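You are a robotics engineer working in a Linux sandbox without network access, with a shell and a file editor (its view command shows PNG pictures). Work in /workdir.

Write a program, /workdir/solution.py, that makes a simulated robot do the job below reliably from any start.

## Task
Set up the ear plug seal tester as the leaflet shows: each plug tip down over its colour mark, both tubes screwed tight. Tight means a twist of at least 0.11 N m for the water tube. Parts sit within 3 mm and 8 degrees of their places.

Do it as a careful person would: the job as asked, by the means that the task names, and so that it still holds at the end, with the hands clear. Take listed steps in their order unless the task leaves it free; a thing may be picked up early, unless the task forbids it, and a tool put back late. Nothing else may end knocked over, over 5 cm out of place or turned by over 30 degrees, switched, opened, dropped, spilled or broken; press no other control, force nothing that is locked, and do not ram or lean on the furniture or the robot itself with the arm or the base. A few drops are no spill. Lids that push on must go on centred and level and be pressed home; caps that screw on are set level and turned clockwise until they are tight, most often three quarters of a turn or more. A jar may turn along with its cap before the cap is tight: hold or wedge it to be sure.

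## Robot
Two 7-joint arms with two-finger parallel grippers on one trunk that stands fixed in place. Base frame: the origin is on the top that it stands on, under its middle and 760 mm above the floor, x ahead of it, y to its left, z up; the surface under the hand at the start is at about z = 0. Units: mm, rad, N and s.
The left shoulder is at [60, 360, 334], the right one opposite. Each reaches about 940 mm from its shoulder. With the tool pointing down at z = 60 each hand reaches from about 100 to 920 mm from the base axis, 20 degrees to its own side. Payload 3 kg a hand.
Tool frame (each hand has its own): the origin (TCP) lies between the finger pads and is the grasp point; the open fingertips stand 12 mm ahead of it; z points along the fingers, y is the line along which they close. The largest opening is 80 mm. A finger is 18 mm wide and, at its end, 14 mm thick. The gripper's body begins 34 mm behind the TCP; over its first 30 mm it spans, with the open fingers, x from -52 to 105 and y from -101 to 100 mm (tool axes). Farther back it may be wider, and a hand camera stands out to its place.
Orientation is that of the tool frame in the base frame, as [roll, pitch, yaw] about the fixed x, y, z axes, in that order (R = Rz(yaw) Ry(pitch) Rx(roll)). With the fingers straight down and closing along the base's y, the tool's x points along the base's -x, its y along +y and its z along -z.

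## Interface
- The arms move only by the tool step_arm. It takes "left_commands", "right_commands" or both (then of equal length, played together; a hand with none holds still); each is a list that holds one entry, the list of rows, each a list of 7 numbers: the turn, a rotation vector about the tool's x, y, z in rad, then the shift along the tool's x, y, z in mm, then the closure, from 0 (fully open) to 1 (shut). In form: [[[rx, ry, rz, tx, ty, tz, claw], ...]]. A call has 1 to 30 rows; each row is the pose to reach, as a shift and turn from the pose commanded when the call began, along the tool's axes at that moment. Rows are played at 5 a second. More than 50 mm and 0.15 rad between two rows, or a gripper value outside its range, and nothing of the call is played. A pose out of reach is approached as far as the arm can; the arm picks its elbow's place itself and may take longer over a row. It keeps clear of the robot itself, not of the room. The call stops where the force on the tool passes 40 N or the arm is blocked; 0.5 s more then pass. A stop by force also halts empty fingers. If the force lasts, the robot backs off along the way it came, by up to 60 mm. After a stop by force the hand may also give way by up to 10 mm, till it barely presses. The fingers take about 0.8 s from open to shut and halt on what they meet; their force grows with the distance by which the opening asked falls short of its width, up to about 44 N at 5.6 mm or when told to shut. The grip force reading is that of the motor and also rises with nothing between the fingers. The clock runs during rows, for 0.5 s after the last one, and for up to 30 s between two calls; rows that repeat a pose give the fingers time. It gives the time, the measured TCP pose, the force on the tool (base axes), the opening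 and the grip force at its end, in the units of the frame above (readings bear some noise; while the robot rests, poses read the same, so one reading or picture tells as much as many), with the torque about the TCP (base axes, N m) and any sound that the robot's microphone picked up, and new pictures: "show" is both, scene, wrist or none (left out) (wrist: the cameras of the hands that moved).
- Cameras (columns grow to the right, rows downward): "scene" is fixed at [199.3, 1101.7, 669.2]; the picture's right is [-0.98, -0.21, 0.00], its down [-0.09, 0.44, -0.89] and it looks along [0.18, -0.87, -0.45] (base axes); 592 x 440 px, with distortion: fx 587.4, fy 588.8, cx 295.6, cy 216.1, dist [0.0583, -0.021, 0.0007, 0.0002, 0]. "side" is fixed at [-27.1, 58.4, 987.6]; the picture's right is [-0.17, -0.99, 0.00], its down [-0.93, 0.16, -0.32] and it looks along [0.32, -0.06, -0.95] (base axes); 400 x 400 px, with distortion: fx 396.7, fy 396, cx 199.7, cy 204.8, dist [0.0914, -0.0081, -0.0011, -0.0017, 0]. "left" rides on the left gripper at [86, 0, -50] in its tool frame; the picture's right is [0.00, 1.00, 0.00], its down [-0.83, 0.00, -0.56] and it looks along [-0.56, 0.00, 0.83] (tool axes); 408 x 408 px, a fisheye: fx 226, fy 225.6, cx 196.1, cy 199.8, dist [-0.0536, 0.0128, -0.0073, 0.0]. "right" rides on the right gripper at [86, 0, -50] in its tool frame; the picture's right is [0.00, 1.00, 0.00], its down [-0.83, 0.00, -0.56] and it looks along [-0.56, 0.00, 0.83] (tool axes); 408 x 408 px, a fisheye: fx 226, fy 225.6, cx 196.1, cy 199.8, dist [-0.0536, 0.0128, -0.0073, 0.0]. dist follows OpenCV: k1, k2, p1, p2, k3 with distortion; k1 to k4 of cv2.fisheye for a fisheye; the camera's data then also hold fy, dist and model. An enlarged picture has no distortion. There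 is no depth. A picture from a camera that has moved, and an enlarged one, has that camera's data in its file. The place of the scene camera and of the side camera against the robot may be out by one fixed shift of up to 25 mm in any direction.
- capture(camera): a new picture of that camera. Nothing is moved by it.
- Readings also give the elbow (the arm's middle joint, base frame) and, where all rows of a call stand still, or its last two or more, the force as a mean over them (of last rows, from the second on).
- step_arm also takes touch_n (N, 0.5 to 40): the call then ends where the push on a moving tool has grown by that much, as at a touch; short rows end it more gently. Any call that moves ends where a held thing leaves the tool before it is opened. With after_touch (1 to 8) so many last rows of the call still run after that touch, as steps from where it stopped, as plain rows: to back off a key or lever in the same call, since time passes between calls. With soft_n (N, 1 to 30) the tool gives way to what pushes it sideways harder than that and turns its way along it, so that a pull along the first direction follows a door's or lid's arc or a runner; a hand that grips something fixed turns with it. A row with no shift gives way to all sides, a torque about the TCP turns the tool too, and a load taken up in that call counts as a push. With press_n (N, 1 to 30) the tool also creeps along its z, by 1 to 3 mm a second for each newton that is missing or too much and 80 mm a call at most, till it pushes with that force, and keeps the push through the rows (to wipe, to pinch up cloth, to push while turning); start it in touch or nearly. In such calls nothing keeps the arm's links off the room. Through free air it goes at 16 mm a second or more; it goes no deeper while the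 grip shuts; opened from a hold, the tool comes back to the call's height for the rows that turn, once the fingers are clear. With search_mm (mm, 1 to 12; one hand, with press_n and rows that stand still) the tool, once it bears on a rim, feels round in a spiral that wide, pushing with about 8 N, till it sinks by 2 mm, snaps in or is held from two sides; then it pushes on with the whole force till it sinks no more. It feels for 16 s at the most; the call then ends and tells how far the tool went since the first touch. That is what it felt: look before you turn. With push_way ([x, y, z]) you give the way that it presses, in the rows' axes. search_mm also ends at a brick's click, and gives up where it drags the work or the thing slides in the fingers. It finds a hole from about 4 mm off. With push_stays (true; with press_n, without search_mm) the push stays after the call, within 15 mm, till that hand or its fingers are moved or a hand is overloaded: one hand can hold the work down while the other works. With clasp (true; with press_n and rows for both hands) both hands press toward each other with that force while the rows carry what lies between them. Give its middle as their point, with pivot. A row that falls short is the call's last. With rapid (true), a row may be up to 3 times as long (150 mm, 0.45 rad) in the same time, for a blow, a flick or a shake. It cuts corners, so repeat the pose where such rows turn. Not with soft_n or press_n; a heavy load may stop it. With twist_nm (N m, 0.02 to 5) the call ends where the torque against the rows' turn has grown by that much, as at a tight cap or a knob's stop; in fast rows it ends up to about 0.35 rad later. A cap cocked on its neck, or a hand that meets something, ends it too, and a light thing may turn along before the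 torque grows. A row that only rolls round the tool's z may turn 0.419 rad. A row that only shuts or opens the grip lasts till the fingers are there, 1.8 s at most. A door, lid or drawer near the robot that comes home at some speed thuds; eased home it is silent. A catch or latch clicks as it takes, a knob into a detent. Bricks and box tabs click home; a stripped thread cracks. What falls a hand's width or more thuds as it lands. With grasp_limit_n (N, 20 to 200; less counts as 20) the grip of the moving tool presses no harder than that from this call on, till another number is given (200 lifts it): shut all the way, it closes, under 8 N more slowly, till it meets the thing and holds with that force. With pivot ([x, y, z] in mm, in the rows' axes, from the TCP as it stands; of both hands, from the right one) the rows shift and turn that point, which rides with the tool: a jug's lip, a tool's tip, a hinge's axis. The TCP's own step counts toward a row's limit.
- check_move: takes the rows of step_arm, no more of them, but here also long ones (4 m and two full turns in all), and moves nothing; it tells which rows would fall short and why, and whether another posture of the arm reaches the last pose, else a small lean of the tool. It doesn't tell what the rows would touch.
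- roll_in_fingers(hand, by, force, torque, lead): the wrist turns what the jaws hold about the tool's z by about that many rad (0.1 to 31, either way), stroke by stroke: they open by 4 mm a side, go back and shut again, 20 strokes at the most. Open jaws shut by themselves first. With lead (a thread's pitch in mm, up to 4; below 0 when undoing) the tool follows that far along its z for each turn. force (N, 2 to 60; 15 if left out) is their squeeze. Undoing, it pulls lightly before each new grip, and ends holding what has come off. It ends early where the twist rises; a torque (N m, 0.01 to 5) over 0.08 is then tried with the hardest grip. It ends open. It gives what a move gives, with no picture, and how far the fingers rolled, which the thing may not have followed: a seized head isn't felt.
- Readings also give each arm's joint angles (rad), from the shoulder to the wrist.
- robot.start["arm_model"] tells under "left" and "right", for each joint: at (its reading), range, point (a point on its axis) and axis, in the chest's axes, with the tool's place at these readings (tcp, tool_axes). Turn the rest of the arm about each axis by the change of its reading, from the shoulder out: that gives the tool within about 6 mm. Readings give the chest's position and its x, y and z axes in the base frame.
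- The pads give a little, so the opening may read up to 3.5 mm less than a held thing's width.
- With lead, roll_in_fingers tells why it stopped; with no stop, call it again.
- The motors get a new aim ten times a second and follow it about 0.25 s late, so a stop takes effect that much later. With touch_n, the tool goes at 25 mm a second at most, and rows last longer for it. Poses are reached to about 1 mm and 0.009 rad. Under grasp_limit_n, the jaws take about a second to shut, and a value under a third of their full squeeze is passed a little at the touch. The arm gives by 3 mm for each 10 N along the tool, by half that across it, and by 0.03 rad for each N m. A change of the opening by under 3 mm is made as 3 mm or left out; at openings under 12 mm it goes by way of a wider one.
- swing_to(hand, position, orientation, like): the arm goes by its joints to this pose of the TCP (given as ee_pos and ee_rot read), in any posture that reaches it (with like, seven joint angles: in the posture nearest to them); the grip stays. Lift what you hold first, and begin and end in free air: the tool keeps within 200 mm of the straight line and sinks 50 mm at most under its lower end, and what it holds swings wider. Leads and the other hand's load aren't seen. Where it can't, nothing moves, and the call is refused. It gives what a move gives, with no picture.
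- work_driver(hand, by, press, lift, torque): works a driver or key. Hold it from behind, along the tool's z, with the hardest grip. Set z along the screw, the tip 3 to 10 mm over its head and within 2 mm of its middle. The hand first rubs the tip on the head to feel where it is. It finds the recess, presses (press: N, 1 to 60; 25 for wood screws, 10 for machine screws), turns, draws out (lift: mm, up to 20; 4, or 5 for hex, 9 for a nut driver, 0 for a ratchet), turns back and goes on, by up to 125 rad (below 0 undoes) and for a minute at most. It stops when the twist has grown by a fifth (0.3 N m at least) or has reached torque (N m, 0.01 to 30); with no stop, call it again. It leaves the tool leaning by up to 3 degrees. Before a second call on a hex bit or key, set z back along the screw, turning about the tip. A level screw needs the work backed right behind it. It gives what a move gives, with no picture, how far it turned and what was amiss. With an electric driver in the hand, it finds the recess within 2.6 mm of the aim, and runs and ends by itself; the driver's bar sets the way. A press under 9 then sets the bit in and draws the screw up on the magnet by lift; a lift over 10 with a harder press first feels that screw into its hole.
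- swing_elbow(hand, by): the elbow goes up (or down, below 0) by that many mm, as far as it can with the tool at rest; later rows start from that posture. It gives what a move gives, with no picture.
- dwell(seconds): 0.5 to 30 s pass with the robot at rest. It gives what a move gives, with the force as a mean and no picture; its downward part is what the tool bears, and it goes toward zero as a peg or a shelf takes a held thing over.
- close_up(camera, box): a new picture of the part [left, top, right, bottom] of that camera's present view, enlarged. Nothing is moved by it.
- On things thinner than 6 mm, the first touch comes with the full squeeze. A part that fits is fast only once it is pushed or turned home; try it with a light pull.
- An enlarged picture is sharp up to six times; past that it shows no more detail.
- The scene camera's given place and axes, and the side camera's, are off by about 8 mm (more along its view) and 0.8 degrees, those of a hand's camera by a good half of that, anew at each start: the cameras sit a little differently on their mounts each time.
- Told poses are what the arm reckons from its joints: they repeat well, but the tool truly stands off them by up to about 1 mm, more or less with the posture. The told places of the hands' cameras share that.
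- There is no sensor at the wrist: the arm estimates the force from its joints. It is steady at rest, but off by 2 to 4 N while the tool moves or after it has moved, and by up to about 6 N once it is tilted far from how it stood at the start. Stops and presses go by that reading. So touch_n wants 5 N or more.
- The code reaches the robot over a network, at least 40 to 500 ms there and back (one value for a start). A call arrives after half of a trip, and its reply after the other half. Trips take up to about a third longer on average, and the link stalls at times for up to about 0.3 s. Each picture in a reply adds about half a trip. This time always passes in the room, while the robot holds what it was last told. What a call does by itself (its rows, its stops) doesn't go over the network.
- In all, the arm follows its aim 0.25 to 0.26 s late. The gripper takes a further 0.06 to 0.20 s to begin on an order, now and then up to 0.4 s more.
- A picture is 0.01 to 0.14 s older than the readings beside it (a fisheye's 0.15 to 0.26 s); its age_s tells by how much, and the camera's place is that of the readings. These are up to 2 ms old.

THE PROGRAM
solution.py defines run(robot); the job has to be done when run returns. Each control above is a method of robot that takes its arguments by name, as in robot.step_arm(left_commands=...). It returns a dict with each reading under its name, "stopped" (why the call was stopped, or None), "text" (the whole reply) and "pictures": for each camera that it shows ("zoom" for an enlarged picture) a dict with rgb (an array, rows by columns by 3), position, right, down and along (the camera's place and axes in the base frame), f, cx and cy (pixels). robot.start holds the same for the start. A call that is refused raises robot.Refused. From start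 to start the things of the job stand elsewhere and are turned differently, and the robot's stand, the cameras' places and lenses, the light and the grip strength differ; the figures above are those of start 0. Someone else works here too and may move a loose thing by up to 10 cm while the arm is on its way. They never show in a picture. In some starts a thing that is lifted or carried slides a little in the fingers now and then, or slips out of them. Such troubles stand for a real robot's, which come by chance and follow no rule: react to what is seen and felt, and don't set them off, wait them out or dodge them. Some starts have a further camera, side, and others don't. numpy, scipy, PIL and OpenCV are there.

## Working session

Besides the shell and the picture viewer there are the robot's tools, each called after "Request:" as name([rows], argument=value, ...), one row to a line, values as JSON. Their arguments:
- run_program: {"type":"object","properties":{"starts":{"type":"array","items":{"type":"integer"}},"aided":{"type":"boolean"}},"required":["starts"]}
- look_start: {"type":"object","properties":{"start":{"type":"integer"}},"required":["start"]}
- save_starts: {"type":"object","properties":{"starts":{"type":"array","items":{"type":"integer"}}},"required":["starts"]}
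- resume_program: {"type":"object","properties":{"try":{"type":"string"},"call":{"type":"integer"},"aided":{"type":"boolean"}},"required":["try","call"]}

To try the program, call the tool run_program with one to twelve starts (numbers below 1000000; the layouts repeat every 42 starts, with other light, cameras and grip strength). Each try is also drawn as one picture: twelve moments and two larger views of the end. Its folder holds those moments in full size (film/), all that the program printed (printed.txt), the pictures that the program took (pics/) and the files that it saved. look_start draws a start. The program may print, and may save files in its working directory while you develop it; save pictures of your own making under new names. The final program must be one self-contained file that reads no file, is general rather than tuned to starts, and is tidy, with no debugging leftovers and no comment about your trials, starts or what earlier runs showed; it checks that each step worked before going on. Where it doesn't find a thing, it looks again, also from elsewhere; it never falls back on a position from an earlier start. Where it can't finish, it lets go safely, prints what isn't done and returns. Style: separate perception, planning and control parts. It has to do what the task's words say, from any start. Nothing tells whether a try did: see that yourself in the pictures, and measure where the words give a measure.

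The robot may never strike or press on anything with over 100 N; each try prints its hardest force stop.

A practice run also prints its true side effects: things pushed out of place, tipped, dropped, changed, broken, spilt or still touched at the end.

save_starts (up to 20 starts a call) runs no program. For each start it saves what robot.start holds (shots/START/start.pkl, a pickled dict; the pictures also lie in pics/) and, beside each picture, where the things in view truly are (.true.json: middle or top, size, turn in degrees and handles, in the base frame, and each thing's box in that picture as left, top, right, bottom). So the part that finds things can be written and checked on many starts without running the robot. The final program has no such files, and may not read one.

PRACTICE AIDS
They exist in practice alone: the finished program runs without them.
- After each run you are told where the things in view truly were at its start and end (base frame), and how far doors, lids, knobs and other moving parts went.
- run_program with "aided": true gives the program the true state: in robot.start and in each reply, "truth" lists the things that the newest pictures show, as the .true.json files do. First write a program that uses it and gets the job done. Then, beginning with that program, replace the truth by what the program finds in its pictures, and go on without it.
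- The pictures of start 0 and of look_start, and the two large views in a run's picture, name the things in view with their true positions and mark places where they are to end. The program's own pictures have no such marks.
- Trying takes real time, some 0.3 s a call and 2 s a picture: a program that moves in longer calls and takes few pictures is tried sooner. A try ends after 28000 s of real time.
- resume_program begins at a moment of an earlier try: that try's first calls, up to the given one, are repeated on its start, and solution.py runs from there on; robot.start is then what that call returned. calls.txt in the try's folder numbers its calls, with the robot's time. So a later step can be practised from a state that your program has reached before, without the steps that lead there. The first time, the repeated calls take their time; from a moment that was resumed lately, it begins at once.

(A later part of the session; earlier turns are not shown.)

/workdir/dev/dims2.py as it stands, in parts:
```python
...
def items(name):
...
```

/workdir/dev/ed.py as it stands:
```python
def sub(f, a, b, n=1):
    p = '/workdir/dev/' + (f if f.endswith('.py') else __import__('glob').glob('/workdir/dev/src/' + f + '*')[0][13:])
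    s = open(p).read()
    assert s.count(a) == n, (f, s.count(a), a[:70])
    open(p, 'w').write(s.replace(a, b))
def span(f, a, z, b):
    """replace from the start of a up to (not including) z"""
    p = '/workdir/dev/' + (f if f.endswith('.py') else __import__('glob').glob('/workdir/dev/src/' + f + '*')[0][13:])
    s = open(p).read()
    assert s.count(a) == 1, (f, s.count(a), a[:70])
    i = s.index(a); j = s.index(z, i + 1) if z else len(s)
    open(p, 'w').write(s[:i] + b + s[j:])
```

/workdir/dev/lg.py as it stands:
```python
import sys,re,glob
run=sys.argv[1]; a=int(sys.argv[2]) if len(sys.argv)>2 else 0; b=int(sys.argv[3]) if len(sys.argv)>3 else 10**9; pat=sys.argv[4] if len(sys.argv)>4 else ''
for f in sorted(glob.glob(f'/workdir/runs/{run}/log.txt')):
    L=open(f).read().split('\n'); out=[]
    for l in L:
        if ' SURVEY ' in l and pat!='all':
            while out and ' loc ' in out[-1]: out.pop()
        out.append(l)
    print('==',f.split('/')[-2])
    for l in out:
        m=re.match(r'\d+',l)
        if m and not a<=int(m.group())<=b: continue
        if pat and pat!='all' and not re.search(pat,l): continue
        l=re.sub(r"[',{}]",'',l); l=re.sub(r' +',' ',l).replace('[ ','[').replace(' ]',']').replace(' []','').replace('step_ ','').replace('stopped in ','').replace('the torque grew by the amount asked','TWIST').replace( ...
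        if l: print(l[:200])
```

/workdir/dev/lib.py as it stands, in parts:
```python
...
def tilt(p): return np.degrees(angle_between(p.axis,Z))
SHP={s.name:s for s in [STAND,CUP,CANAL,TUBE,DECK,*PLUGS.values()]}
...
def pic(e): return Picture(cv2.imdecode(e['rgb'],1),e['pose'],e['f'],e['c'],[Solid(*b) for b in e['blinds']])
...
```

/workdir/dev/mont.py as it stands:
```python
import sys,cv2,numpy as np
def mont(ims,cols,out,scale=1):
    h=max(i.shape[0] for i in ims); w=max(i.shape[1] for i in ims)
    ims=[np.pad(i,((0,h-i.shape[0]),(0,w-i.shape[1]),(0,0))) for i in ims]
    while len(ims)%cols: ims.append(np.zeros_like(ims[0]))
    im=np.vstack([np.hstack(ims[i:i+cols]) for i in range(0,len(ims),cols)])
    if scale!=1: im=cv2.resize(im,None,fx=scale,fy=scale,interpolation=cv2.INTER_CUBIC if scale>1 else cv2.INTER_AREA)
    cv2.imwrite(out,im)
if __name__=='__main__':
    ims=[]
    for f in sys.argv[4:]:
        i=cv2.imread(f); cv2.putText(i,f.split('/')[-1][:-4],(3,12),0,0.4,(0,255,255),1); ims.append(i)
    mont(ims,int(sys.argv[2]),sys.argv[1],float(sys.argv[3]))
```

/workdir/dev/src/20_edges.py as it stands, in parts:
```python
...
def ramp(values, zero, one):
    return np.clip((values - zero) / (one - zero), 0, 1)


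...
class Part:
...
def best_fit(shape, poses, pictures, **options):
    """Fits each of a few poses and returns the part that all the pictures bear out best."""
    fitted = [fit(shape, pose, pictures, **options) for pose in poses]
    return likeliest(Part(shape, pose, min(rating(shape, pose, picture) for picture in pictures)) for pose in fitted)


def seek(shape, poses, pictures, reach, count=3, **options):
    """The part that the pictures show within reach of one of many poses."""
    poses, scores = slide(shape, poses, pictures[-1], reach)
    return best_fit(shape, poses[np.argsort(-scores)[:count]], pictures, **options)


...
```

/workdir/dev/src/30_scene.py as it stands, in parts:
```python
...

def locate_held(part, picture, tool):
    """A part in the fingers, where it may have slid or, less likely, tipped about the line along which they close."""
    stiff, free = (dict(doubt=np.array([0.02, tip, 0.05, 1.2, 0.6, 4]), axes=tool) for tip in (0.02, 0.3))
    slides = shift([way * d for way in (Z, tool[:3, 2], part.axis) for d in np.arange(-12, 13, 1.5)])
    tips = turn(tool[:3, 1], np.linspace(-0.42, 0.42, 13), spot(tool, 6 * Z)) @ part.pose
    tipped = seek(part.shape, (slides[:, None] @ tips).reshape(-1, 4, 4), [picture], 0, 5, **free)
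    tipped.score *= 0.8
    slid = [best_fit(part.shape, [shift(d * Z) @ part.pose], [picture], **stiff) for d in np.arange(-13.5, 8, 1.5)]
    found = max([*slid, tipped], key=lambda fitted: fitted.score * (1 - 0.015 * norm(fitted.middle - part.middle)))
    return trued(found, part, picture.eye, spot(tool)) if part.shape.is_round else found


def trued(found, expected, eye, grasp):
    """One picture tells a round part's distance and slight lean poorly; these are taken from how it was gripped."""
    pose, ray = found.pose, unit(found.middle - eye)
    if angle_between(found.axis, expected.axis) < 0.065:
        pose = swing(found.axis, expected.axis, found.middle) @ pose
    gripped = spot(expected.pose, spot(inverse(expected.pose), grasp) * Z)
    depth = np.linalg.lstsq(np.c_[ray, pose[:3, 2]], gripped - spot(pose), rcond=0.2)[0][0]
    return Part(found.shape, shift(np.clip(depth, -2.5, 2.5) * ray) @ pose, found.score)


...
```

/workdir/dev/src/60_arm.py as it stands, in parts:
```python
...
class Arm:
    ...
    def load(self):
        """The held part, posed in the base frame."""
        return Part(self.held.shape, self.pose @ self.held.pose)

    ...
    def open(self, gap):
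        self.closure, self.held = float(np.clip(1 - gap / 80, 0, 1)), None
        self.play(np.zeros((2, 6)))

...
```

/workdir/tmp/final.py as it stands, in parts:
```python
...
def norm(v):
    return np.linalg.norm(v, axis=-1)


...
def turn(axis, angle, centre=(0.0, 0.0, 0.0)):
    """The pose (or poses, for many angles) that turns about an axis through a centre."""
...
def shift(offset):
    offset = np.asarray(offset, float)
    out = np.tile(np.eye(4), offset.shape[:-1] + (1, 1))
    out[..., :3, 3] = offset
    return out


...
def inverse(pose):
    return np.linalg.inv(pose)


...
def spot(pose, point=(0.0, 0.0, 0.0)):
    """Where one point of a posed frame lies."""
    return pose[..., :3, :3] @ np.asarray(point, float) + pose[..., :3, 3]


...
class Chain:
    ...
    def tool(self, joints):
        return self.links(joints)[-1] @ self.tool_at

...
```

```bash
cd /workdir/dev; export OMP_NUM_THREADS=1; cat > t_held3.py <<'E'
import pickle,numpy as np,itertools
out=pickle.load(open('../tmp/held2.pkl','rb'))
def ev(f,verbose=False):
    res={}
    for n,k,r in out:
        i=np.argmax(r[:,0]*f(r)); b=r[i]
        res.setdefault((n,k),[]).append([b[3]>2.6 or b[5]>10, b[4]>2.6])
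    s=''
    tot=np.zeros(4)
    for (n,k),v in res.items():
        v=np.array(v).sum(0); s+=f' {n[:3]}.{k[0]} {v[0]}/{v[1]}'
        if k=='new': tot[:2]+=v
        else: tot[2:]+=v
    return tot,s
def mk(tw,base,mm,an,dead):
    def f(r):
        w=np.ones(len(r)); w[0]=tw; w[1]=0
        return w*np.where(r[:,1]<dead,1,base-mm*r[:,1])*(1-an*r[:,2])
    return f
R=[]
for p in itertools.product((0.7,0.8,0.9,1),(1,0.9,0.85,0.8,0.7),(0.005,0.015,0.025),(0,0.5),(1.5,2.2,2.8)):
    t,s=ev(mk(*p)); R.append((t@[30,10,1,0.3],p,t,s))
R.sort(key=lambda r:r[0])
for r in R[:6]: print(r)
print(ev(mk(0.8,1,0.015,0,0)))
r=[r for n,k,r in out if n=='yellow' and k=='new']
np.set_printoptions(precision=2,suppress=True,linewidth=200)
for x in r[:3]: print(x[:,[0,1,4]].T)
E
python t_held3.py
```

```text
(np.float64(142.6), (0.9, 0.7, 0.005, 0, 2.2), array([ 1.,  0., 85., 92.]), ' yel.n 0/0 yel.s 0/52 yel.t 45/4 bla.n 1/0 bla.s 1/31 bla.t 31/2 can.n 0/0 can.s 0/0 can.t 0/0 cup.n 0/0 cup.s 0/1 cup.t 4/0 tub.n 0/0 tub.s 0/0 tub.t 4/2 dec.n 0/0 dec.s 0/0 dec.t 0/0')
(np.float64(143.2), (0.9, 0.8, 0.015, 0, 2.8), array([  1.,   0.,  82., 104.]), ' yel.n 0/0 yel.s 0/54 yel.t 46/4 bla.n 1/0 bla.s 2/40 bla.t 26/3 can.n 0/0 can.s 0/0 can.t 0/0 cup.n 0/0 cup.s 0/1 cup.t 4/0 tub.n 0/0 tub.s 0/0 tub.t 4/2 dec.n 0/0 dec.s 0/0 dec.t 0/0')
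(np.float64(143.8), (0.9, 0.8, 0.015, 0, 2.2), array([ 1.,  0., 85., 96.]), ' yel.n 0/0 yel.s 0/53 yel.t 47/4 bla.n 1/0 bla.s 2/34 bla.t 28/2 can.n 0/0 can.s 0/0 can.t 0/0 cup.n 0/0 cup.s 0/1 cup.t 4/0 tub.n 0/0 tub.s 0/0 tub.t 4/2 dec.n 0/0 dec.s 0/0 dec.t 0/0')
(np.float64(144.8), (0.9, 0.7, 0.005, 0, 2.8), array([  1.,   0.,  83., 106.]), ' yel.n 0/0 yel.s 0/54 yel.t 45/5 bla.n 1/0 bla.s 1/40 bla.t 29/4 can.n 0/0 can.s 0/0 can.t 0/0 cup.n 0/0 cup.s 0/1 cup.t 4/0 tub.n 0/0 tub.s 0/0 tub.t 4/2 dec.n 0/0 dec.s 0/0 dec.t 0/0')
(np.float64(156.5), (0.9, 0.8, 0.005, 0, 2.2), array([ 1.,  2., 84., 75.]), ' yel.n 0/2 yel.s 0/49 yel.t 47/4 bla.n 1/0 bla.s 1/17 bla.t 28/3 can.n 0/0 can.s 0/0 can.t 0/0 cup.n 0/0 cup.s 0/0 cup.t 4/0 tub.n 0/0 tub.s 0/0 tub.t 4/2 dec.n 0/0 dec.s 0/0 dec.t 0/0')
(np.float64(156.9), (0.9, 0.8, 0.005, 0, 2.8), array([ 1.,  2., 82., 83.]), ' yel.n 0/2 yel.s 0/51 yel.t 47/4 bla.n 1/0 bla.s 1/23 bla.t 26/3 can.n 0/0 can.s 0/0 can.t 0/0 cup.n 0/0 cup.s 0/0 cup.t 4/0 tub.n 0/0 tub.s 0/0 tub.t 4/2 dec.n 0/0 dec.s 0/0 dec.t 0/0')
(array([ 1., 32., 83., 87.]), ' yel.n 0/32 yel.s 0/50 yel.t 45/18 bla.n 1/0 bla.s 1/10 bla.t 29/7 can.n 0/0 can.s 0/0 can.t 0/0 cup.n 0/0 cup.s 0/0 cup.t 4/0 tub.n 0/0 tub.s 0/0 tub.t 4/2 dec.n 0/0 dec.s 0/0 dec.t 0/0')
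[[ 0.54  0.51  0.06  0.05  0.05  0.04  0.14  0.14  0.24  0.24  0.3   0.5   0.45  0.4   0.54  0.38  0.47]
 [ 2.41  1.5  13.58 13.6  10.22  9.23  6.54  6.34  3.85  3.75  2.3   1.24  1.76  2.86  4.33  7.04  8.87]
 [ 0.31  0.29 14.22 14.31 10.82 10.23  6.9   6.76  4.09  4.07  2.86  0.26  1.28  1.88  3.67  5.25  7.66]]
[[ 0.44  0.53  0.08  0.08  0.13  0.1   0.12  0.14  0.29  0.3   0.5   0.52  0.43  0.6   0.6   0.39  0.35]
 [ 5.77  1.57 13.15 13.08  9.99  9.04  7.39  5.92  4.61  3.27  1.55  1.52  1.33  3.28  3.32  5.29  7.03]
 [ 6.03  0.31 13.46 13.47 10.45  9.57  7.4   6.31  4.35  2.98  0.34  0.31  1.22  3.34  3.34  4.94  7.04]]
[[ 0.5   0.53  0.09  0.18  0.18  0.11  0.13  0.08  0.3   0.3   0.22  0.53  0.44  0.31  0.44  0.46  0.36]
 [ 3.16  1.   13.01 11.78 11.53  8.02  7.69  6.5   3.27  3.39  1.04  0.87  2.54  2.68  5.52  5.67  7.97]
 [ 0.22  0.65 14.39 12.82 12.65  9.39  8.72  7.74  4.56  4.64  2.3   0.58  0.02  0.95  3.73  3.78  5.4 ]]
```

```bash
cd /workdir/dev; export OMP_NUM_THREADS=1; sed -i '/^R=\[\]/,$d' t_held3.py; cat >> t_held3.py <<'E'
for p in [(0.9,0.7,0,0,2.2),(0.8,0.7,0,0,2.2),(0.7,0.7,0,0,2.2),(0.6,0.7,0,0,2.2),(0.8,0.75,0.005,0,2.2)]: print(p,*ev(mk(*p)))
np.set_printoptions(precision=2,suppress=True,linewidth=200)
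f=mk(0.8,0.7,0,0,2.2)
for n,k,r in out:
    if k=='new':
        i=np.argmax(r[:,0]*f(r))
        if i==0 or r[i,5]>5 or r[i,0]<0.35: print(n,i,r[i],r[11])
E
python t_held3.py
```

```text
(0.9, 0.7, 0, 0, 2.2) [ 1.  0. 84. 85.]  yel.n 0/0 yel.s 0/48 yel.t 45/5 bla.n 1/0 bla.s 1/27 bla.t 30/3 can.n 0/0 can.s 0/0 can.t 0/0 cup.n 0/0 cup.s 0/0 cup.t 4/0 tub.n 0/0 tub.s 0/0 tub.t 4/2 dec.n 0/0 dec.s 0/0 dec.t 0/0
(0.8, 0.7, 0, 0, 2.2) [ 1.  1. 90. 98.]  yel.n 0/0 yel.s 0/48 yel.t 45/16 bla.n 1/1 bla.s 1/27 bla.t 35/5 can.n 0/0 can.s 0/0 can.t 0/0 cup.n 0/0 cup.s 0/0 cup.t 4/0 tub.n 0/0 tub.s 0/0 tub.t 4/2 dec.n 0/0 dec.s 0/0 dec.t 1/0
(0.7, 0.7, 0, 0, 2.2) [  1.   1. 103. 116.]  yel.n 0/0 yel.s 0/48 yel.t 49/30 bla.n 1/1 bla.s 1/27 bla.t 42/9 can.n 0/0 can.s 0/0 can.t 1/0 cup.n 0/0 cup.s 0/0 cup.t 4/0 tub.n 0/0 tub.s 0/0 tub.t 4/2 dec.n 0/0 dec.s 0/0 dec.t 2/0
(0.6, 0.7, 0, 0, 2.2) [  1.   1. 111. 120.]  yel.n 0/0 yel.s 0/48 yel.t 51/32 bla.n 1/1 bla.s 1/27 bla.t 48/10 can.n 0/0 can.s 0/0 can.t 1/0 cup.n 0/0 cup.s 0/0 cup.t 4/0 tub.n 0/0 tub.s 0/0 tub.t 4/2 dec.n 0/0 dec.s 0/0 dec.t 2/1
(0.8, 0.75, 0.005, 0, 2.2) [ 1.  1. 88. 99.]  yel.n 0/0 yel.s 0/50 yel.t 45/16 bla.n 1/1 bla.s 1/26 bla.t 34/5 can.n 0/0 can.s 0/0 can.t 0/0 cup.n 0/0 cup.s 0/0 cup.t 4/0 tub.n 0/0 tub.s 0/0 tub.t 4/2 dec.n 0/0 dec.s 0/0 dec.t 0/0
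yellow 0 [0.57 1.7  0.15 1.73 0.23 6.8 ] [0.55 2.62 0.02 0.97 0.65 1.57]
yellow 0 [0.59 1.15 0.13 2.36 0.81 6.43] [0.57 2.28 0.01 0.81 0.1  0.27]
black 12 [ 0.24  1.95  0.02  4.19 13.31  3.86] [ 0.2   0.54  0.03  4.31 11.37  3.86]
```

```bash
cd /workdir/dev; export OMP_NUM_THREADS=1; sed -i '/^for p in/,$d' t_held3.py; cat >> t_held3.py <<'E'
np.set_printoptions(precision=2,suppress=True,linewidth=200)
def mk2(tw,a,b,c):
    def f(r):
        w=np.ones(len(r)); w[0]=tw; w[1]=0
        return w*(1-c*np.clip((r[:,1]-a)/(b-a),0,1))
    return f
for p in [(0.8,2,3.5,0.3),(0.8,1.5,3.5,0.3),(0.8,1,4,0.3),(0.85,1,3.5,0.3),(0.8,2,3,0.3)]:
    print(p,*ev(mk2(*p)))
    f=mk2(*p)
    for j,(n,k,r) in enumerate(out):
        if k=='new':
            i=np.argmax(r[:,0]*f(r))
            if i==0 or r[i,5]>5 or r[i,0]<0.35: print('   ',j,n,i,r[i],r[11])
E
python t_held3.py; python lg.py '029_start254806' 60 95 all > ../tmp/o.txt; cut -c1-210 ../tmp/o.txt | head -70
```

```text
(0.8, 2, 3.5, 0.3) [  1.   1.  89. 106.]  yel.n 0/0 yel.s 0/50 yel.t 46/15 bla.n 1/1 bla.s 1/34 bla.t 34/5 can.n 0/0 can.s 0/0 can.t 0/0 cup.n 0/0 cup.s 0/0 cup.t 4/0 tub.n 0/0 tub.s 0/0 tub.t 4/2 dec.n 0/0 dec.s 0/0 dec.t 0/0
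    264 black 12 [ 0.24  1.95  0.02  4.19 13.31  3.86] [ 0.2   0.54  0.03  4.31 11.37  3.86]
(0.8, 1.5, 3.5, 0.3) [  1.   0.  89. 102.]  yel.n 0/0 yel.s 0/49 yel.t 46/16 bla.n 1/0 bla.s 1/30 bla.t 33/5 can.n 0/0 can.s 0/0 can.t 0/0 cup.n 0/0 cup.s 0/0 cup.t 4/0 tub.n 0/0 tub.s 0/0 tub.t 4/2 dec.n 0/0 dec.s 0/0 dec.t 1/0
    264 black 0 [ 0.42 10.22  0.35  0.94  1.98 16.06] [ 0.2   0.54  0.03  4.31 11.37  3.86]
(0.8, 1, 4, 0.3) [ 1.  0. 87. 98.]  yel.n 0/0 yel.s 0/50 yel.t 46/13 bla.n 1/0 bla.s 1/26 bla.t 31/7 can.n 0/0 can.s 0/0 can.t 0/0 cup.n 0/0 cup.s 0/0 cup.t 4/0 tub.n 0/0 tub.s 0/0 tub.t 4/2 dec.n 0/0 dec.s 0/0 dec.t 1/0
    264 black 0 [ 0.42 10.22  0.35  0.94  1.98 16.06] [ 0.2   0.54  0.03  4.31 11.37  3.86]
(0.85, 1, 3.5, 0.3) [ 1.  0. 88. 92.]  yel.n 0/0 yel.s 0/50 yel.t 47/12 bla.n 1/0 bla.s 1/22 bla.t 31/6 can.n 0/0 can.s 0/0 can.t 0/0 cup.n 0/0 cup.s 0/0 cup.t 4/0 tub.n 0/0 tub.s 0/0 tub.t 4/2 dec.n 0/0 dec.s 0/0 dec.t 1/0
    9 yellow 0 [0.57 1.7  0.15 1.73 0.23 6.8 ] [0.55 2.62 0.02 0.97 0.65 1.57]
    30 yellow 0 [0.56 0.93 0.1  1.63 0.8  5.8 ] [0.5  1.53 0.01 0.55 0.01 0.14]
    129 yellow 0 [0.59 1.15 0.13 2.36 0.81 6.43] [0.57 2.28 0.01 0.81 0.1  0.27]
    264 black 0 [ 0.42 10.22  0.35  0.94  1.98 16.06] [ 0.2   0.54  0.03  4.31 11.37  3.86]
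(0.8, 2, 3, 0.3) [  1.   1.  89. 101.]  yel.n 0/0 yel.s 0/49 yel.t 46/15 bla.n 1/1 bla.s 1/30 bla.t 34/5 can.n 0/0 can.s 0/0 can.t 0/0 cup.n 0/0 cup.s 0/0 cup.t 4/0 tub.n 0/0 tub.s 0/0 tub.t 4/2 dec.n 0/0 dec.s 0/0 dec.t 0/0
    9 yellow 0 [0.57 1.7  0.15 1.73 0.23 6.8 ] [0.55 2.62 0.02 0.97 0.65 1.57]
    264 black 12 [ 0.24  1.95  0.02  4.19 13.31  3.86] [ 0.2   0.54  0.03  4.31 11.37  3.86]
== 029_start254806
60 54 loc cup [245.7 353.5 28.9] t0 r0.50 | err [-0.3 -0.5 -0.1] t0 #34
60 54 SURVEY 9/9 cpu 13
60 54 PLAN left cup final lean -0 [0. 0. 34.] open 54 cost 2.1/3.3 cpu 3
63 69 SETBACK swing_to was refused: it found no way there; nothing moved
64 69 CHECK every row is in reach
66 73 CHECK every row is in reach
69 78 loc cup [160.8 73.2 28.6] t0 r0.65 | err [0.8 -0.8 -0.4] t0 #35
71 82 loc cup [160.8 73.2 28.7] t0 r0.62 | err [0.8 -0.8 -0.3] t0 #36
71 82 PLAN left cup final lean -0 [0. 0. 34.] open 54 cost 0.9/2.0 cpu 0
75 88 l grip: 30 [161.6 73.5 42.7] [0.0 -0.8 -0.1] [0.1 0.16 -0.1] 34.4 q7 0.15
83 104 tester stand [247.7 50.1 47.] t0 r0.69 | err [3.7 0.1 -0.] t0 #37 yaw -0.1
84 104 held cup [248.4 83.9 118.] t0 r0.46 | err [1.4 -0.1 -0.] t0 #38
87 109 tester stand [247.8 49.9 47.] t0 r0.66 | err [3.8 -0.1 0.] t0 #39 yaw -0.1
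88 109 held cup [248.3 83.4 52.1] t0 r0.54 | err [1.3 -0.6 -0.9] t0 #40
90 113 l touch_n: 6 [247.4 83.2 51.8] [-0.8 -0.1 0.5] [0.03 0.06 0.09] 34.4 q7 0.67 [row 6: TOUCH]
91 115 l press_n: 6 [247.5 83.1 51.7] [-1.5 0.9 5.8] [0.04 0.09 0.09] 34.4 q7 0.67
95 119 tester stand [247.8 49.9 47.] t0 r0.66 | err [3.8 -0.1 -0.] t0 #41 yaw -0.1
```

```bash
cd /workdir/dev; export OMP_NUM_THREADS=1; cat > t1.py <<'E'
from lib import *
D=pickle.load(open('../tmp/held.pkl','rb'))
print(len(D),D[0].keys())
for x in D:
    S=SHP[x['name']]; tool=x['e']['tool']; ex=Part(S,x['exp'])
    d=x['c']-ex.middle
    if x['first'] and norm(d)>4: print(x.get('run'),x['name'],'tool frame',tool[:3,:3].T@d,'world',d,'tilt',round(tilt(ex)),round(x['tilt']),'lean',round(np.degrees(np.arccos(-tool[2,2]))))
E
python t1.py
```

```text
1149 dict_keys(['run', 'i', 'e', 'name', 'exp', 'got', 'score', 'c', 'tilt', 'first'])
019_start90 water tube tool frame [ 1.51  0.13 10.88] world [  1.49  -0.12 -10.89] tilt 0 0 lean 0
019_start92 drip cup tool frame [-6.08 -0.29 10.92] world [  2.8   -5.4  -10.93] tilt 1 1 lean 0
023_start220056 drip cup tool frame [-0.03 -0.56  5.33] world [ 0.06  2.36 -4.82] tilt 0 4 lean 26
023_start901539 black plug tool frame [-9.65 -1.12  1.18] world [-1.13 -3.83 -8.93] tilt 0 4 lean 60
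024_start144548 drip cup tool frame [ 3.33 -0.27 11.86] world [  0.23   0.47 -12.32] tilt 1 0 lean 14
029_start854618 ear canal tool frame [ 0.46 -0.56  4.39] world [-2.2  -0.62 -3.82] tilt 0 2 lean 36
```

```bash
cd /workdir/dev; export OMP_NUM_THREADS=1; cat > e1.py <<'E'
from ed import *
span('30','def locate_held(','def trued(','''def locate_held(part, picture, tool):
    """A part in the fingers: most likely as it was gripped, but it may have slid over the pads or tipped."""
    stiff, free = (dict(doubt=np.array([0.02, tip, 0.05, 1.2, 0.6, 4]), axes=tool) for tip in (0.02, 0.3))
    slides = shift(np.mgrid[-12:13:1.5, 0:1, -6:14:1.5].reshape(3, -1).T @ tool[:3, :3].T)
    tips = turn(tool[:3, 1], np.linspace(-0.42, 0.42, 13), spot(tool, 6 * Z))
    stayed = best_fit(part.shape, [part.pose], [picture], **stiff)
    slid = seek(part.shape, slides @ part.pose, [picture], 0, 8, **stiff)
    tipped = seek(part.shape, tips @ part.pose, [picture], 9, 5, **free)
    moved = slid if slid.score > 0.9 * tipped.score else tipped
    found = stayed if stayed.score > 0.7 * moved.score else moved
    return trued(found, part, picture.eye, spot(tool)) if part.shape.is_round else found


''')
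E
python e1.py; cat > t_held.py <<'E'
from lib import *
D=pickle.load(open('../tmp/held.pkl','rb')); rng=np.random.default_rng(0)
def centred(x):
    S=SHP[x['name']]; tool=x['e']['tool']; ex=Part(S,x['exp'])
    g=spot(ex.pose,spot(inverse(ex.pose),spot(tool))*Z); off=spot(inverse(tool),g)[1]*S.is_round
    return shift(-off*tool[:3,1])@ex.pose
def err(r,x):
    d=r.middle-x['c']; return np.array([norm(d[:2]),abs(d[2]),abs(tilt(r)-x['tilt']),r.score])
for x in D:
    S=SHP[x['name']]
    if x['first'] and norm(x['c']-Part(S,x['exp']).middle)>4: print(x['run'],x['name'],err(locate_held(Part(S,centred(x)),pic(x['e']),x['e']['tool']),x),'old',err(Part(S,x['got'],x['score']),x))
for n in sys.argv[2:]:
    res={}; t=time.time()
    for x in [x for x in D if n in x['name'] and x['first']][-int(sys.argv[1]):]:
        S=SHP[x['name']]; tool=x['e']['tool']; p=pic(x['e']); ex=Part(S,x['exp'])
        if tilt(ex)>40 or norm(x['c']-ex.middle)>4: continue
        cen=centred(x); a=rng.uniform(-0.7,0.7)
        for k,pose in (('old',None),('new',cen),('slide',shift(-rng.uniform(2,12)*tool[:3,:3]@[np.sin(a),0,np.cos(a)])@cen),('tip',turn(tool[:3,1],rng.uniform(0.15,0.35)*rng.choice([-1,1]),spot(tool,6*Z))@cen)):
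            r=Part(S,x['got'],x['score']) if pose is None else locate_held(Part(S,pose),p,tool)
            res.setdefault(k,[]).append(err(r,x))
    for k,v in res.items():
        v=np.array(v); print(n,k,len(v),'mean',v.mean(0),'side>2.6',(v[:,0]>2.6).sum(),'axial>2.6',(v[:,1]>2.6).sum(),'tilt>5',(v[:,2]>5).sum(),'tilt>10',(v[:,2]>10).sum(),'minscore %.2f'%v[:,3].min())
    print('s/call',(time.time()-t)/3/len(v))
E
time timeout 570 python t_held.py 40 yellow black canal cup tube deck
```

```text
019_start90 water tube [1.56 0.99 0.16 0.62] old [1.55 0.9  0.16 0.61]
019_start92 drip cup [1.69 1.44 0.44 0.52] old [ 1.54  0.69 15.97  0.3 ]
023_start220056 drip cup [1.91 2.48 3.63 0.61] old [1.   0.76 0.23 0.62]
023_start901539 black plug [1.37 2.58 3.86 0.57] old [ 1.96 12.67  1.61  0.54]
024_start144548 drip cup [0.42 0.61 0.62 0.52] old [0.43 0.59 0.62 0.52]
029_start854618 ear canal [2.23 0.2  1.84 0.68] old [2.25 0.5  1.84 0.7 ]
yellow old 40 mean [0.83 0.6  0.85 0.53] side>2.6 1 axial>2.6 1 tilt>5 1 tilt>10 1 minscore 0.44
yellow new 40 mean [0.73 0.43 0.51 0.53] side>2.6 0 axial>2.6 0 tilt>5 0 tilt>10 0 minscore 0.44
yellow slide 40 mean [2.88 3.19 0.96 0.54] side>2.6 17 axial>2.6 22 tilt>5 1 tilt>10 1 minscore 0.38
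yellow tip 40 mean [ 3.74  1.7  11.2   0.53] side>2.6 27 axial>2.6 8 tilt>5 36 tilt>10 23 minscore 0.35
s/call 0.19421754082043965
black old 39 mean [0.68 0.36 0.33 0.54] side>2.6 0 axial>2.6 0 tilt>5 0 tilt>10 0 minscore 0.44
black new 39 mean [0.63 0.34 0.39 0.54] side>2.6 0 axial>2.6 0 tilt>5 0 tilt>10 0 minscore 0.42
black slide 39 mean [2.4  2.72 1.96 0.51] side>2.6 14 axial>2.6 16 tilt>5 4 tilt>10 4 minscore 0.09
black tip 39 mean [2.73 1.23 8.14 0.51] side>2.6 13 axial>2.6 4 tilt>5 22 tilt>10 20 minscore 0.29
s/call 0.182097449261918
canal old 39 mean [0.74 0.39 0.67 0.6 ] side>2.6 0 axial>2.6 0 tilt>5 0 tilt>10 0 minscore 0.45
canal new 39 mean [0.74 0.4  0.67 0.63] side>2.6 0 axial>2.6 0 tilt>5 0 tilt>10 0 minscore 0.43
canal slide 39 mean [1.74 1.34 0.67 0.62] side>2.6 6 axial>2.6 1 tilt>5 0 tilt>10 0 minscore 0.46
canal tip 39 mean [1.5  1.14 0.65 0.62] side>2.6 1 axial>2.6 0 tilt>5 0 tilt>10 0 minscore 0.46
s/call 0.16613242565057215
cup old 40 mean [0.69 0.4  0.35 0.52] side>2.6 0 axial>2.6 0 tilt>5 0 tilt>10 0 minscore 0.37
cup new 40 mean [0.69 0.4  0.35 0.52] side>2.6 0 axial>2.6 0 tilt>5 0 tilt>10 0 minscore 0.37
cup slide 40 mean [1.7  1.51 0.35 0.5 ] side>2.6 8 axial>2.6 2 tilt>5 0 tilt>10 0 minscore 0.08
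cup tip 40 mean [1.75 0.88 0.68 0.51] side>2.6 6 axial>2.6 0 tilt>5 1 tilt>10 1 minscore 0.15
s/call 0.16674389044443766
tube old 40 mean [0.56 0.44 0.34 0.57] side>2.6 0 axial>2.6 0 tilt>5 0 tilt>10 0 minscore 0.46
tube new 40 mean [0.56 0.45 0.34 0.56] side>2.6 0 axial>2.6 0 tilt>5 0 tilt>10 0 minscore 0.45
tube slide 40 mean [2.11 1.52 0.34 0.53] side>2.6 6 axial>2.6 3 tilt>5 0 tilt>10 0 minscore 0.14
tube tip 40 mean [1.77 1.2  1.93 0.53] side>2.6 5 axial>2.6 1 tilt>5 5 tilt>10 4 minscore 0.12
s/call 0.2348597307999929
deck old 40 mean [0.56 0.8  0.53 0.51] side>2.6 0 axial>2.6 0 tilt>5 0 tilt>10 0 minscore 0.38
deck new 40 mean [0.56 0.84 0.5  0.51] side>2.6 0 axial>2.6 0 tilt>5 0 tilt>10 0 minscore 0.43
deck slide 40 mean [0.57 0.76 0.5  0.5 ] side>2.6 0 axial>2.6 0 tilt>5 0 tilt>10 0 minscore 0.38
deck tip 40 mean [0.71 0.8  0.65 0.5 ] side>2.6 1 axial>2.6 0 tilt>5 1 tilt>10 0 minscore 0.29
s/call 0.17676876187324525
real	2m15.342s
user	2m14.094s
sys	0m1.188s
```

```bash
cd /workdir/dev; export OMP_NUM_THREADS=1; cat > e1.py <<'E'
from ed import *
sub('30','shift(np.clip(depth, -2.5, 2.5) * ray)','shift(depth * ramp(abs(depth), 4, 2.5) * ray)')
E
python e1.py;  time timeout 570 python t_held.py 40 yellow black canal cup tube | grep -v " old 4\| old 3\|s/call"
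```

```text
019_start90 water tube [1.56 0.99 0.16 0.62] old [1.55 0.9  0.16 0.61]
019_start92 drip cup [0.37 0.13 0.44 0.52] old [ 1.54  0.69 15.97  0.3 ]
023_start220056 drip cup [1.53 1.76 3.63 0.61] old [1.   0.76 0.23 0.62]
023_start901539 black plug [1.38 0.08 3.86 0.57] old [ 1.96 12.67  1.61  0.54]
024_start144548 drip cup [0.42 0.61 0.62 0.52] old [0.43 0.59 0.62 0.52]
029_start854618 ear canal [2.23 0.2  1.84 0.68] old [2.25 0.5  1.84 0.7 ]
yellow new 40 mean [0.72 0.43 0.51 0.53] side>2.6 0 axial>2.6 0 tilt>5 0 tilt>10 0 minscore 0.44
yellow slide 40 mean [3.22 3.49 0.96 0.54] side>2.6 17 axial>2.6 23 tilt>5 1 tilt>10 1 minscore 0.38
yellow tip 40 mean [ 3.82  1.9  11.2   0.53] side>2.6 23 axial>2.6 8 tilt>5 36 tilt>10 23 minscore 0.35
black new 39 mean [0.63 0.34 0.39 0.54] side>2.6 0 axial>2.6 0 tilt>5 0 tilt>10 0 minscore 0.42
black slide 39 mean [2.76 3.07 1.96 0.51] side>2.6 18 axial>2.6 20 tilt>5 4 tilt>10 4 minscore 0.09
black tip 39 mean [2.82 1.41 8.14 0.51] side>2.6 12 axial>2.6 4 tilt>5 22 tilt>10 20 minscore 0.29
canal new 39 mean [0.73 0.35 0.67 0.63] side>2.6 0 axial>2.6 0 tilt>5 0 tilt>10 0 minscore 0.43
canal slide 39 mean [1.27 0.8  0.67 0.62] side>2.6 3 axial>2.6 0 tilt>5 0 tilt>10 0 minscore 0.46
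canal tip 39 mean [1.37 0.99 0.65 0.62] side>2.6 1 axial>2.6 0 tilt>5 0 tilt>10 0 minscore 0.46
cup new 40 mean [0.69 0.36 0.35 0.52] side>2.6 0 axial>2.6 0 tilt>5 0 tilt>10 0 minscore 0.37
cup slide 40 mean [1.18 1.14 0.35 0.5 ] side>2.6 3 axial>2.6 2 tilt>5 0 tilt>10 0 minscore 0.08
cup tip 40 mean [1.73 0.83 0.68 0.51] side>2.6 6 axial>2.6 0 tilt>5 1 tilt>10 1 minscore 0.15
tube new 40 mean [0.56 0.45 0.34 0.56] side>2.6 0 axial>2.6 0 tilt>5 0 tilt>10 0 minscore 0.45
tube slide 40 mean [1.76 1.21 0.34 0.53] side>2.6 6 axial>2.6 3 tilt>5 0 tilt>10 0 minscore 0.14
tube tip 40 mean [1.76 1.18 1.93 0.53] side>2.6 5 axial>2.6 1 tilt>5 5 tilt>10 4 minscore 0.12
real	1m50.885s
user	1m49.788s
sys	0m0.935s
```

```bash
cd /workdir/dev; export OMP_NUM_THREADS=1; python lg.py '029_start254806' 0 2000 all > ../tmp/o.txt; grep -n "SETBACK\|seated\|PLAN\|SURVEY\|loc .*plug" ../tmp/o.txt | sed -n '30,110p' | cut -c1-170
```

```text
127:412 498 loc yellow plug [201.5 96.7 29.3] t47 r0.33 | err [-38.5 13.7 -73.7] t59 #169
128:412 498 SETBACK the yellow plug is no longer where it was
135:435 513 loc black plug [221.9 -213.1 24.] t0 r0.64 | err [-0.1 -0.1 -0.] t0 #185
136:486 546 loc yellow plug [214.1 81.9 30.2] t19 r0.38 | err [-25.9 -1.1 -72.8] t59 #222
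137:501 558 loc yellow plug [213.5 83.9 27.2] t11 r0.49 | err [-26.5 0.9 -75.8] t59 #232
138:526 575 SURVEY 3/4 cpu 8
139:526 575 SETBACK no yellow plug was found within reach
146:548 585 loc black plug [221.7 -212.4 24.] t0 r0.62 | err [-0.3 0.6 -0.] t0 #266
147:599 619 loc yellow plug [214.3 81.9 29.5] t21 r0.38 | err [-25.7 -1.1 -73.5] t59 #303
148:614 630 loc yellow plug [213.1 84.6 26.9] t13 r0.48 | err [-26.9 1.6 -76.1] t59 #313
149:639 646 SURVEY 3/4 cpu 8
150:639 646 SETBACK no yellow plug was found within reach
157:661 656 loc black plug [221.6 -212.9 24.] t0 r0.61 | err [-0.4 0.1 -0.] t0 #347
158:698 680 loc yellow plug [182.2 43.4 24.1] t48 r0.27 | err [-57.8 -39.6 -78.9] t59 #375
159:699 680 loc yellow plug [220.6 71.6 83.8] t15 r0.26 | err [-19.4 -11.4 -19.2] t59 #376
160:714 691 loc yellow plug [214.1 81.7 31.2] t24 r0.39 | err [-25.9 -1.3 -71.8] t59 #386
161:729 704 loc yellow plug [213.2 84.3 28.2] t14 r0.48 | err [-26.8 1.3 -74.8] t59 #396
162:754 721 SURVEY 4/4 cpu 9
163:754 721 PLAN left yellow plug [246.2 84.2 84.5] lean 60 [4. 0. 31.5] open 24 cost 2.5/7.4 cpu 4
164:759 732 loc yellow plug [193.7 48.3 24.2] t9 r0.00 | err [-46.3 -34.7 -78.8] t59 #415
165:759 732 SETBACK the yellow plug is no longer where it was
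170:780 746 loc black plug [264.9 490.7 15.1] t10 r0.23 | err [24.9 407.7 -87.9] t59 #429
171:781 746 loc black plug [405.1 23.3 6.8] t79 r0.13 | err [165.1 -59.7 -96.2] t59 #430
172:782 746 loc black plug [150.9 340.1 15.1] t72 r0.22 | err [-89.1 257.1 -87.9] t59 #431
173:783 746 loc black plug [405.2 -1.2 6.9] t79 r0.13 | err [165.2 -84.2 -96.1] t59 #432
176:798 754 loc black plug [221.3 -213. 24.] t0 r0.60 | err [-0.7 -0. -0.] t0 #444
177:835 782 loc yellow plug [213.6 83.8 27.2] t12 r0.49 | err [-26.4 0.8 -75.8] t59 #472
178:850 793 loc yellow plug [213.8 81.3 30.9] t21 r0.40 | err [-26.2 -1.7 -72.1] t59 #482
179:877 812 SURVEY 3/4 cpu 10
180:877 812 SETBACK no yellow plug was found within reach
187:899 822 loc black plug [221.3 -212.7 24.] t0 r0.61 | err [-0.7 0.3 0.] t0 #516
189:937 847 loc yellow plug [222.6 71.9 82.9] t9 r0.31 | err [-17.4 -11.1 -20.1] t59 #545
190:952 858 loc yellow plug [213.8 81.3 37.] t0 r0.33 | err [-26.2 -1.7 -66.] t59 #555
191:967 869 loc yellow plug [213.2 84.2 27.4] t11 r0.49 | err [-26.8 1.2 -75.6] t59 #565
192:992 886 SURVEY 3/4 cpu 11
193:992 886 SETBACK no yellow plug was found within reach
200:1014 895 loc black plug [221.5 -212.9 24.] t0 r0.61 | err [-0.5 0.1 -0.] t0 #599
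201:1051 918 loc yellow plug [218.9 70.4 83.6] t51 r0.28 | err [-21.1 -12.6 -19.4] t59 #627
202:1066 929 loc yellow plug [214.1 81.7 30.4] t23 r0.37 | err [-25.9 -1.3 -72.6] t59 #637
203:1081 940 loc yellow plug [213.5 84.3 27.3] t14 r0.48 | err [-26.5 1.3 -75.7] t59 #647
204:1106 957 SURVEY 4/4 cpu 8
205:1106 957 PLAN right yellow plug [246.2 84.3 84.5] lean -14 [-4. 0. 31.5] open 24 cost 1.3/5.1 cpu 13
206:1111 976 loc yellow plug [212.3 84.3 37.] t0 r0.26 | err [-27.7 1.3 -66.] t59 #666
207:1111 976 SETBACK the yellow plug is no longer where it was
214:1134 988 loc black plug [221.6 -212.5 24.] t0 r0.62 | err [-0.4 0.5 -0.] t0 #682
215:1171 1011 loc yellow plug [192.4 47.2 24.3] t58 r0.41 | err [-47.6 -35.8 -78.7] t59 #710
216:1172 1011 loc yellow plug [219.2 70.2 83.8] t53 r0.24 | err [-20.8 -12.8 -19.2] t59 #711
217:1201 1033 loc yellow plug [213.2 83.7 27.] t10 r0.50 | err [-26.8 0.7 -76.] t59 #730
218:1226 1051 SURVEY 3/4 cpu 9
219:1226 1051 SETBACK no yellow plug was found within reach
224:1246 1062 loc black plug [265.2 492.3 15.1] t22 r0.27 | err [25.2 409.3 -87.9] t59 #762
227:1261 1070 loc black plug [221.5 -212.9 24.] t0 r0.62 | err [-0.5 0.1 -0.] t0 #774
228:1274 1079 loc yellow plug [219. 70.1 83.5] t51 r0.26 | err [-21. -12.9 -19.5] t59 #784
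229:1299 1095 loc yellow plug [213.1 83.9 27.2] t12 r0.49 | err [-26.9 0.9 -75.8] t59 #803
230:1314 1106 loc yellow plug [213.6 82.2 30.1] t24 r0.37 | err [-26.4 -0.8 -72.9] t59 #813
231:1341 1126 SURVEY 4/4 cpu 10
232:1341 1126 PLAN right yellow plug [246.5 84.3 84.5] lean 14 [4. 0. 31.5] open 24 cost 2.2/6.0 cpu 9
233:1346 1142 loc yellow plug [220.9 76.9 86.3] t76 r0.66 | err [-19.1 -6.1 -16.7] t59 #832
234:1348 1145 loc yellow plug [-109.8 -76.3 86.3] t79 r0.00 | err [-331.8 136.7 62.3] t0 #833
235:1348 1145 SETBACK the yellow plug is no longer where it was
242:1371 1161 loc black plug [221.3 -213.2 24.] t0 r0.61 | err [-0.7 -0.2 -0.] t0 #849
243:1408 1184 loc yellow plug [217.9 69.4 83.] t48 r0.27 | err [-22.1 -13.6 -20.] t59 #877
244:1423 1195 loc yellow plug [214. 81.6 31.] t22 r0.38 | err [-26. -1.4 -72.] t59 #887
245:1438 1206 loc yellow plug [213. 84.2 26.7] t11 r0.49 | err [-27. 1.2 -76.3] t59 #897
246:1463 1223 SURVEY 3/4 cpu 8
247:1463 1223 SETBACK no yellow plug was found within reach
252:1483 1235 loc black plug [265. 490.9 15.2] t11 r0.19 | err [25. 407.9 -87.8] t59 #929
255:1498 1242 loc black plug [221.5 -212.7 24.] t0 r0.62 | err [-0.5 0.3 -0.] t0 #941
256:1511 1251 loc yellow plug [182.7 44. 24.9] t51 r0.25 | err [-57.3 -39. -78.1] t59 #951
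257:1512 1251 loc yellow plug [218.9 70.1 83.2] t54 r0.26 | err [-21.1 -12.9 -19.8] t59 #952
258:1537 1267 loc yellow plug [213.1 84.3 28.2] t13 r0.48 | err [-26.9 1.3 -74.8] t59 #971
259:1552 1278 loc yellow plug [214. 80.9 33.5] t23 r0.37 | err [-26. -2.1 -69.5] t59 #981
260:1579 1297 SURVEY 4/4 cpu 10
261:1579 1297 PLAN left yellow plug [246.4 84.1 84.5] lean -26 [-10.5 0. 31.5] open 24 cost 3.6/16.8 cpu 9
262:1584 1315 loc yellow plug [212.4 84.7 25.7] t62 r0.30 | err [-27.6 1.7 -77.3] t59 #1000
263:1584 1315 SETBACK the yellow plug is no longer where it was
269:1605 1332 loc black plug [267.2 492. 15.4] t33 r0.26 | err [27.2 409. -87.6] t59 #1014
270:1606 1332 loc black plug [398.7 391.7 15.] t0 r0.15 | err [158.7 308.7 -88.] t59 #1015
273:1621 1340 loc black plug [221.7 -212.6 24.] t0 r0.64 | err [-0.3 0.4 -0.] t0 #1027
274:1658 1363 loc yellow plug [213.6 84.6 27.9] t14 r0.47 | err [-26.4 1.6 -75.1] t59 #1055
275:1673 1374 loc yellow plug [213.9 82.2 30.4] t24 r0.40 | err [-26.1 -0.8 -72.6] t59 #1065
```

```bash
cd /workdir/dev; export OMP_NUM_THREADS=1; sed -n '84,136p' ../tmp/o.txt | cut -c1-190; cat tail.py | sed -n 1,200p | grep -n "seated\|def \|wrap" | head -40
```

```text
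224 308 CHECK every row is in reach
226 313 CHECK every row is in reach
229 318 loc canal [262.2 -311.6 14.9] t0 r0.79 | err [0.2 -0.6 -0.1] t0 #70
231 322 loc canal [262.4 -311.6 15.3] t0 r0.71 | err [0.4 -0.6 0.3] t0 #71
231 322 PLAN left canal final lean -0 [0. 0. 33.3] open 44 cost -0.9/0.5 cpu 0
235 328 l grip: 30 [263.3 -311.7 33.8] [-1.7 -0.6 -1.4] [0.0 -0.2 0.06] 23.6 q7 -1.40
240 335 tester deck [247. 49. 76.8] t0 r0.61 | err [0. -1. -0.2] t0 #72 yaw -0.0
241 335 held canal [246.2 14.7 135.7] t0 r0.67 | err [0.2 -1.3 -0.3] t1 #73
244 339 tester deck [247.1 49.1 76.8] t0 r0.56 | err [0.1 -0.9 -0.2] t0 #74 yaw -0.1
245 339 held canal [247.3 15.1 110.5] t0 r0.63 | err [0.3 -0.9 -0.5] t0 #75
247 344 l touch_n: 6 [246.6 15.8 102.6] [-1.6 0.2 0.6] [0.0 0.08 0.15] 23.6 q7 -1.27 [row 14: TOUCH]
248 346 l press_n: 8 [246.7 15.5 102.5] [-2.6 2.4 8.3] [0.04 0.21 0.11] 23.6 q7 -1.27
252 350 tester deck [247.2 49. 76.8] t0 r0.61 | err [0.2 -1. -0.2] t0 #76 yaw -0.1
253 350 seat canal [246.9 14.7 81.8] t0 r0.73 | err [-0.1 -1.3 -0.2] t0 #77
253 350 PLAN left yellow plug final lean -0 [0. 0. 33.] open 24 cost 1.0/4.2 cpu 3
257 357 loc yellow plug [225.4 -120.1 23.9] t0 r0.76 | err [0.4 -1.1 -0.1] t0 #78
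259 360 loc yellow plug [225.3 -120.4 23.2] t0 r0.74 | err [0.3 -1.4 -0.8] t0 #79
259 360 PLAN left yellow plug final lean -0 [0. 0. 31.5] open 24 cost 0.0/3.0 cpu 1
263 367 l grip: 30 [224.6 -120.1 40.3] [-3.1 0.1 2.2] [0.0 0.1 0.14] 4.0 q7 -0.81
271 381 tester deck [247.3 49.3 76.8] t0 r0.58 | err [0.3 -0.7 -0.2] t0 #80 yaw -0.0
272 381 held yellow plug [243.3 79.2 138.7] t17 r0.52 | err [-4.7 -3.8 -7.3] t0 #81
275 385 tester deck [247.3 49.6 76.8] t0 r0.55 | err [0.3 -0.4 -0.2] t0 #82 yaw 0.1
276 385 held yellow plug [247.2 83.7 121.8] t0 r0.53 | err [-2.8 -2.3 -9.2] t17 #83
278 389 l touch_n: 6 [245.1 83.3 127.6] [-1.1 -0.2 -0.1] [-0.04 0.06 -0.15] 4.4 q7 -0.57 [row 9: TOUCH]
279 391 l press_n: 8 [244.1 82.5 127.0] [-1.2 -0.7 8.1] [0.11 0.03 -0.07] 4.4 q7 -0.56
281 394 l press_n: 14 [244.2 81.2 124.8] [-3.7 -1.7 12.3] [0.02 -0.05 -0.07] 4.4 q7 -0.55
283 398 l press_n: 22 [241.7 79.7 118.1] [-9.9 -7.8 17.1] [-0.05 -0.07 0.0] 4.4 q7 -0.54
287 403 tester deck [247.3 49.7 76.8] t0 r0.53 | err [0.3 -0.3 -0.2] t0 #84 yaw -0.0
288 403 seat yellow plug [248.9 84. 99.] t5 r0.35 | err [8.9 1. -4.] t59 #85
288 403 SETBACK the yellow plug does not sit right
295 415 tester deck [246.5 50. 76.9] t0 r0.62 | err [-0.5 0. -0.1] t0 #86 yaw -0.1
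296 415 seat canal [246.9 16.2 81.7] t0 r0.74 | err [-0.1 0.2 -0.3] t0 #87
299 418 tester deck [246.6 50.2 77.] t0 r0.62 | err [-0.4 0.2 -0.] t0 #88 yaw -0.1
300 418 seat yellow plug [243. 84.2 100.8] t11 r0.43 | err [3. 1.2 -2.2] t59 #89
312 422 loc black plug [267.5 492.9 15.3] t22 r0.27 | err [27.5 409.9 -87.7] t59 #99
313 422 loc black plug [400.7 383.4 14.9] t23 r0.18 | err [160.7 300.4 -88.1] t59 #100
326 431 loc tube [308. -100.7 45.9] t0 r0.61 | err [0. 0.3 -0.1] t0 y155 #110
327 431 loc tube [302.7 -240.5 45.9] t0 r0.55 | err [-0.3 0.5 -0.1] t0 y117 #111
328 431 loc black plug [221.7 -212.6 24.] t0 r0.63 | err [-0.3 0.4 -0.] t0 #112
365 457 loc yellow plug [213.7 84.4 26.2] t14 r0.49 | err [-26.3 1.4 -76.8] t59 #140
380 468 loc yellow plug [214. 82.1 29.3] t17 r0.39 | err [-26. -0.9 -73.7] t59 #150
407 487 SURVEY 4/4 cpu 10
407 487 PLAN right yellow plug [246.7 84.2 84.5] lean 26 [10.5 0. 31.5] open 24 cost 2.3/15.5 cpu 3
412 498 loc yellow plug [201.5 96.7 29.3] t47 r0.33 | err [-38.5 13.7 -73.7] t59 #169
412 498 SETBACK the yellow plug is no longer where it was
416 505 tester deck [246.3 50. 77.] t0 r0.57 | err [-0.7 -0. -0.] t0 #170 yaw -0.1
417 505 seat canal [246.6 16. 81.9] t0 r0.79 | err [-0.4 0. -0.1] t0 #171
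420 508 tester deck [246.4 49.9 77.] t0 r0.56 | err [-0.6 -0.1 -0.] t0 #172 yaw -0.1
421 508 seat yellow plug [242.9 83.7 100.5] t12 r0.40 | err [2.9 0.7 -2.5] t59 #173
433 513 loc tube [307.9 -101.4 45.9] t0 r0.60 | err [-0.1 -0.4 -0.1] t0 y155 #183
434 513 loc tube [302.8 -241.2 45.9] t0 r0.55 | err [-0.2 -0.2 -0.1] t0 y117 #184
435 513 loc black plug [221.9 -213.1 24.] t0 r0.64 | err [-0.1 -0.1 -0.] t0 #185
486 546 loc yellow plug [214.1 81.9 30.2] t19 r0.38 | err [-25.9 -1.1 -72.8] t59 #222
8:def say(*a): LINES.append('%d %.0f ' % (STATE.get('n', 0), STATE['t']) + ' '.join(str(x) for x in a))
9:def desc(p):
15:def wrap(owner, name, after):
17:    def g(*a, **k):
21:def _call(r, dt, self, control, **k):
31:wrap(Link, 'call', _call)
32:def _look(r, dt, self, *a, **k):
35:wrap(Arm, 'look', _look)
36:def noter(tag, arg):
37:    def f(r, dt, *a, **k):
41:wrap(globals(), 'locate', noter('loc', 1)); wrap(globals(), 'locate_held', noter('held', 1)); wrap(globals(), 'locate_seated', noter('seat', 1))
42:def _seek(r, dt, shape, poses, pics, *a, **k): STATE['seek'] = r
43:wrap(globals(), 'seek', _seek)
44:def _tester(r, dt, self, *a, **k):
46:wrap(Scout, 'look_at_tester', _tester)
47:wrap(Crew, '__init__', lambda r, dt, self, robot: STATE.update(crew=self))
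48:wrap(Scout, 'calibrate', lambda r, dt, self, arm: say('cal', arm.side, r, spot(self.crew.scene.stand)))
49:wrap(Scout, 'survey', lambda r, dt, self, shapes, known: say('SURVEY %d/%d cpu %.0f' % (len(self.crew.scene.loose), len(shapes), dt)))
50:wrap(Fitter, 'plan', lambda r, dt, *a: say('PLAN', r[0].side, r[1].shape.name, 'final' if r[2].final else spot(r[2].goal), 'lean %.0f' % np.degrees(np.arctan2(-r[2].grip.pose[0, 2], -r[2].grip.pose[2, 2])), spot(r[2].grip.pose), 'open %.0f cost %.1f/%.1f cpu %.0f' % (r[2].pick.opening, r[2].pick.cost, r[2].cost, dt)))
52:def _swing(self, joints, pose=None):
60:wrap(Router, 'route', lambda r, dt, self, a, b, *k: r is None and (say('NOROUTE', a.round(2).tolist(), b.round(2).tolist(), self.link_clearance(np.array([a, b])), self.space.clearance(self.body, self.chain.tool(np.array([a, b]))))))
61:def _screw(r, dt, self, arm, grip):
63:wrap(Fitter, 'measure_twist', _screw)
67:def run(robot):
```

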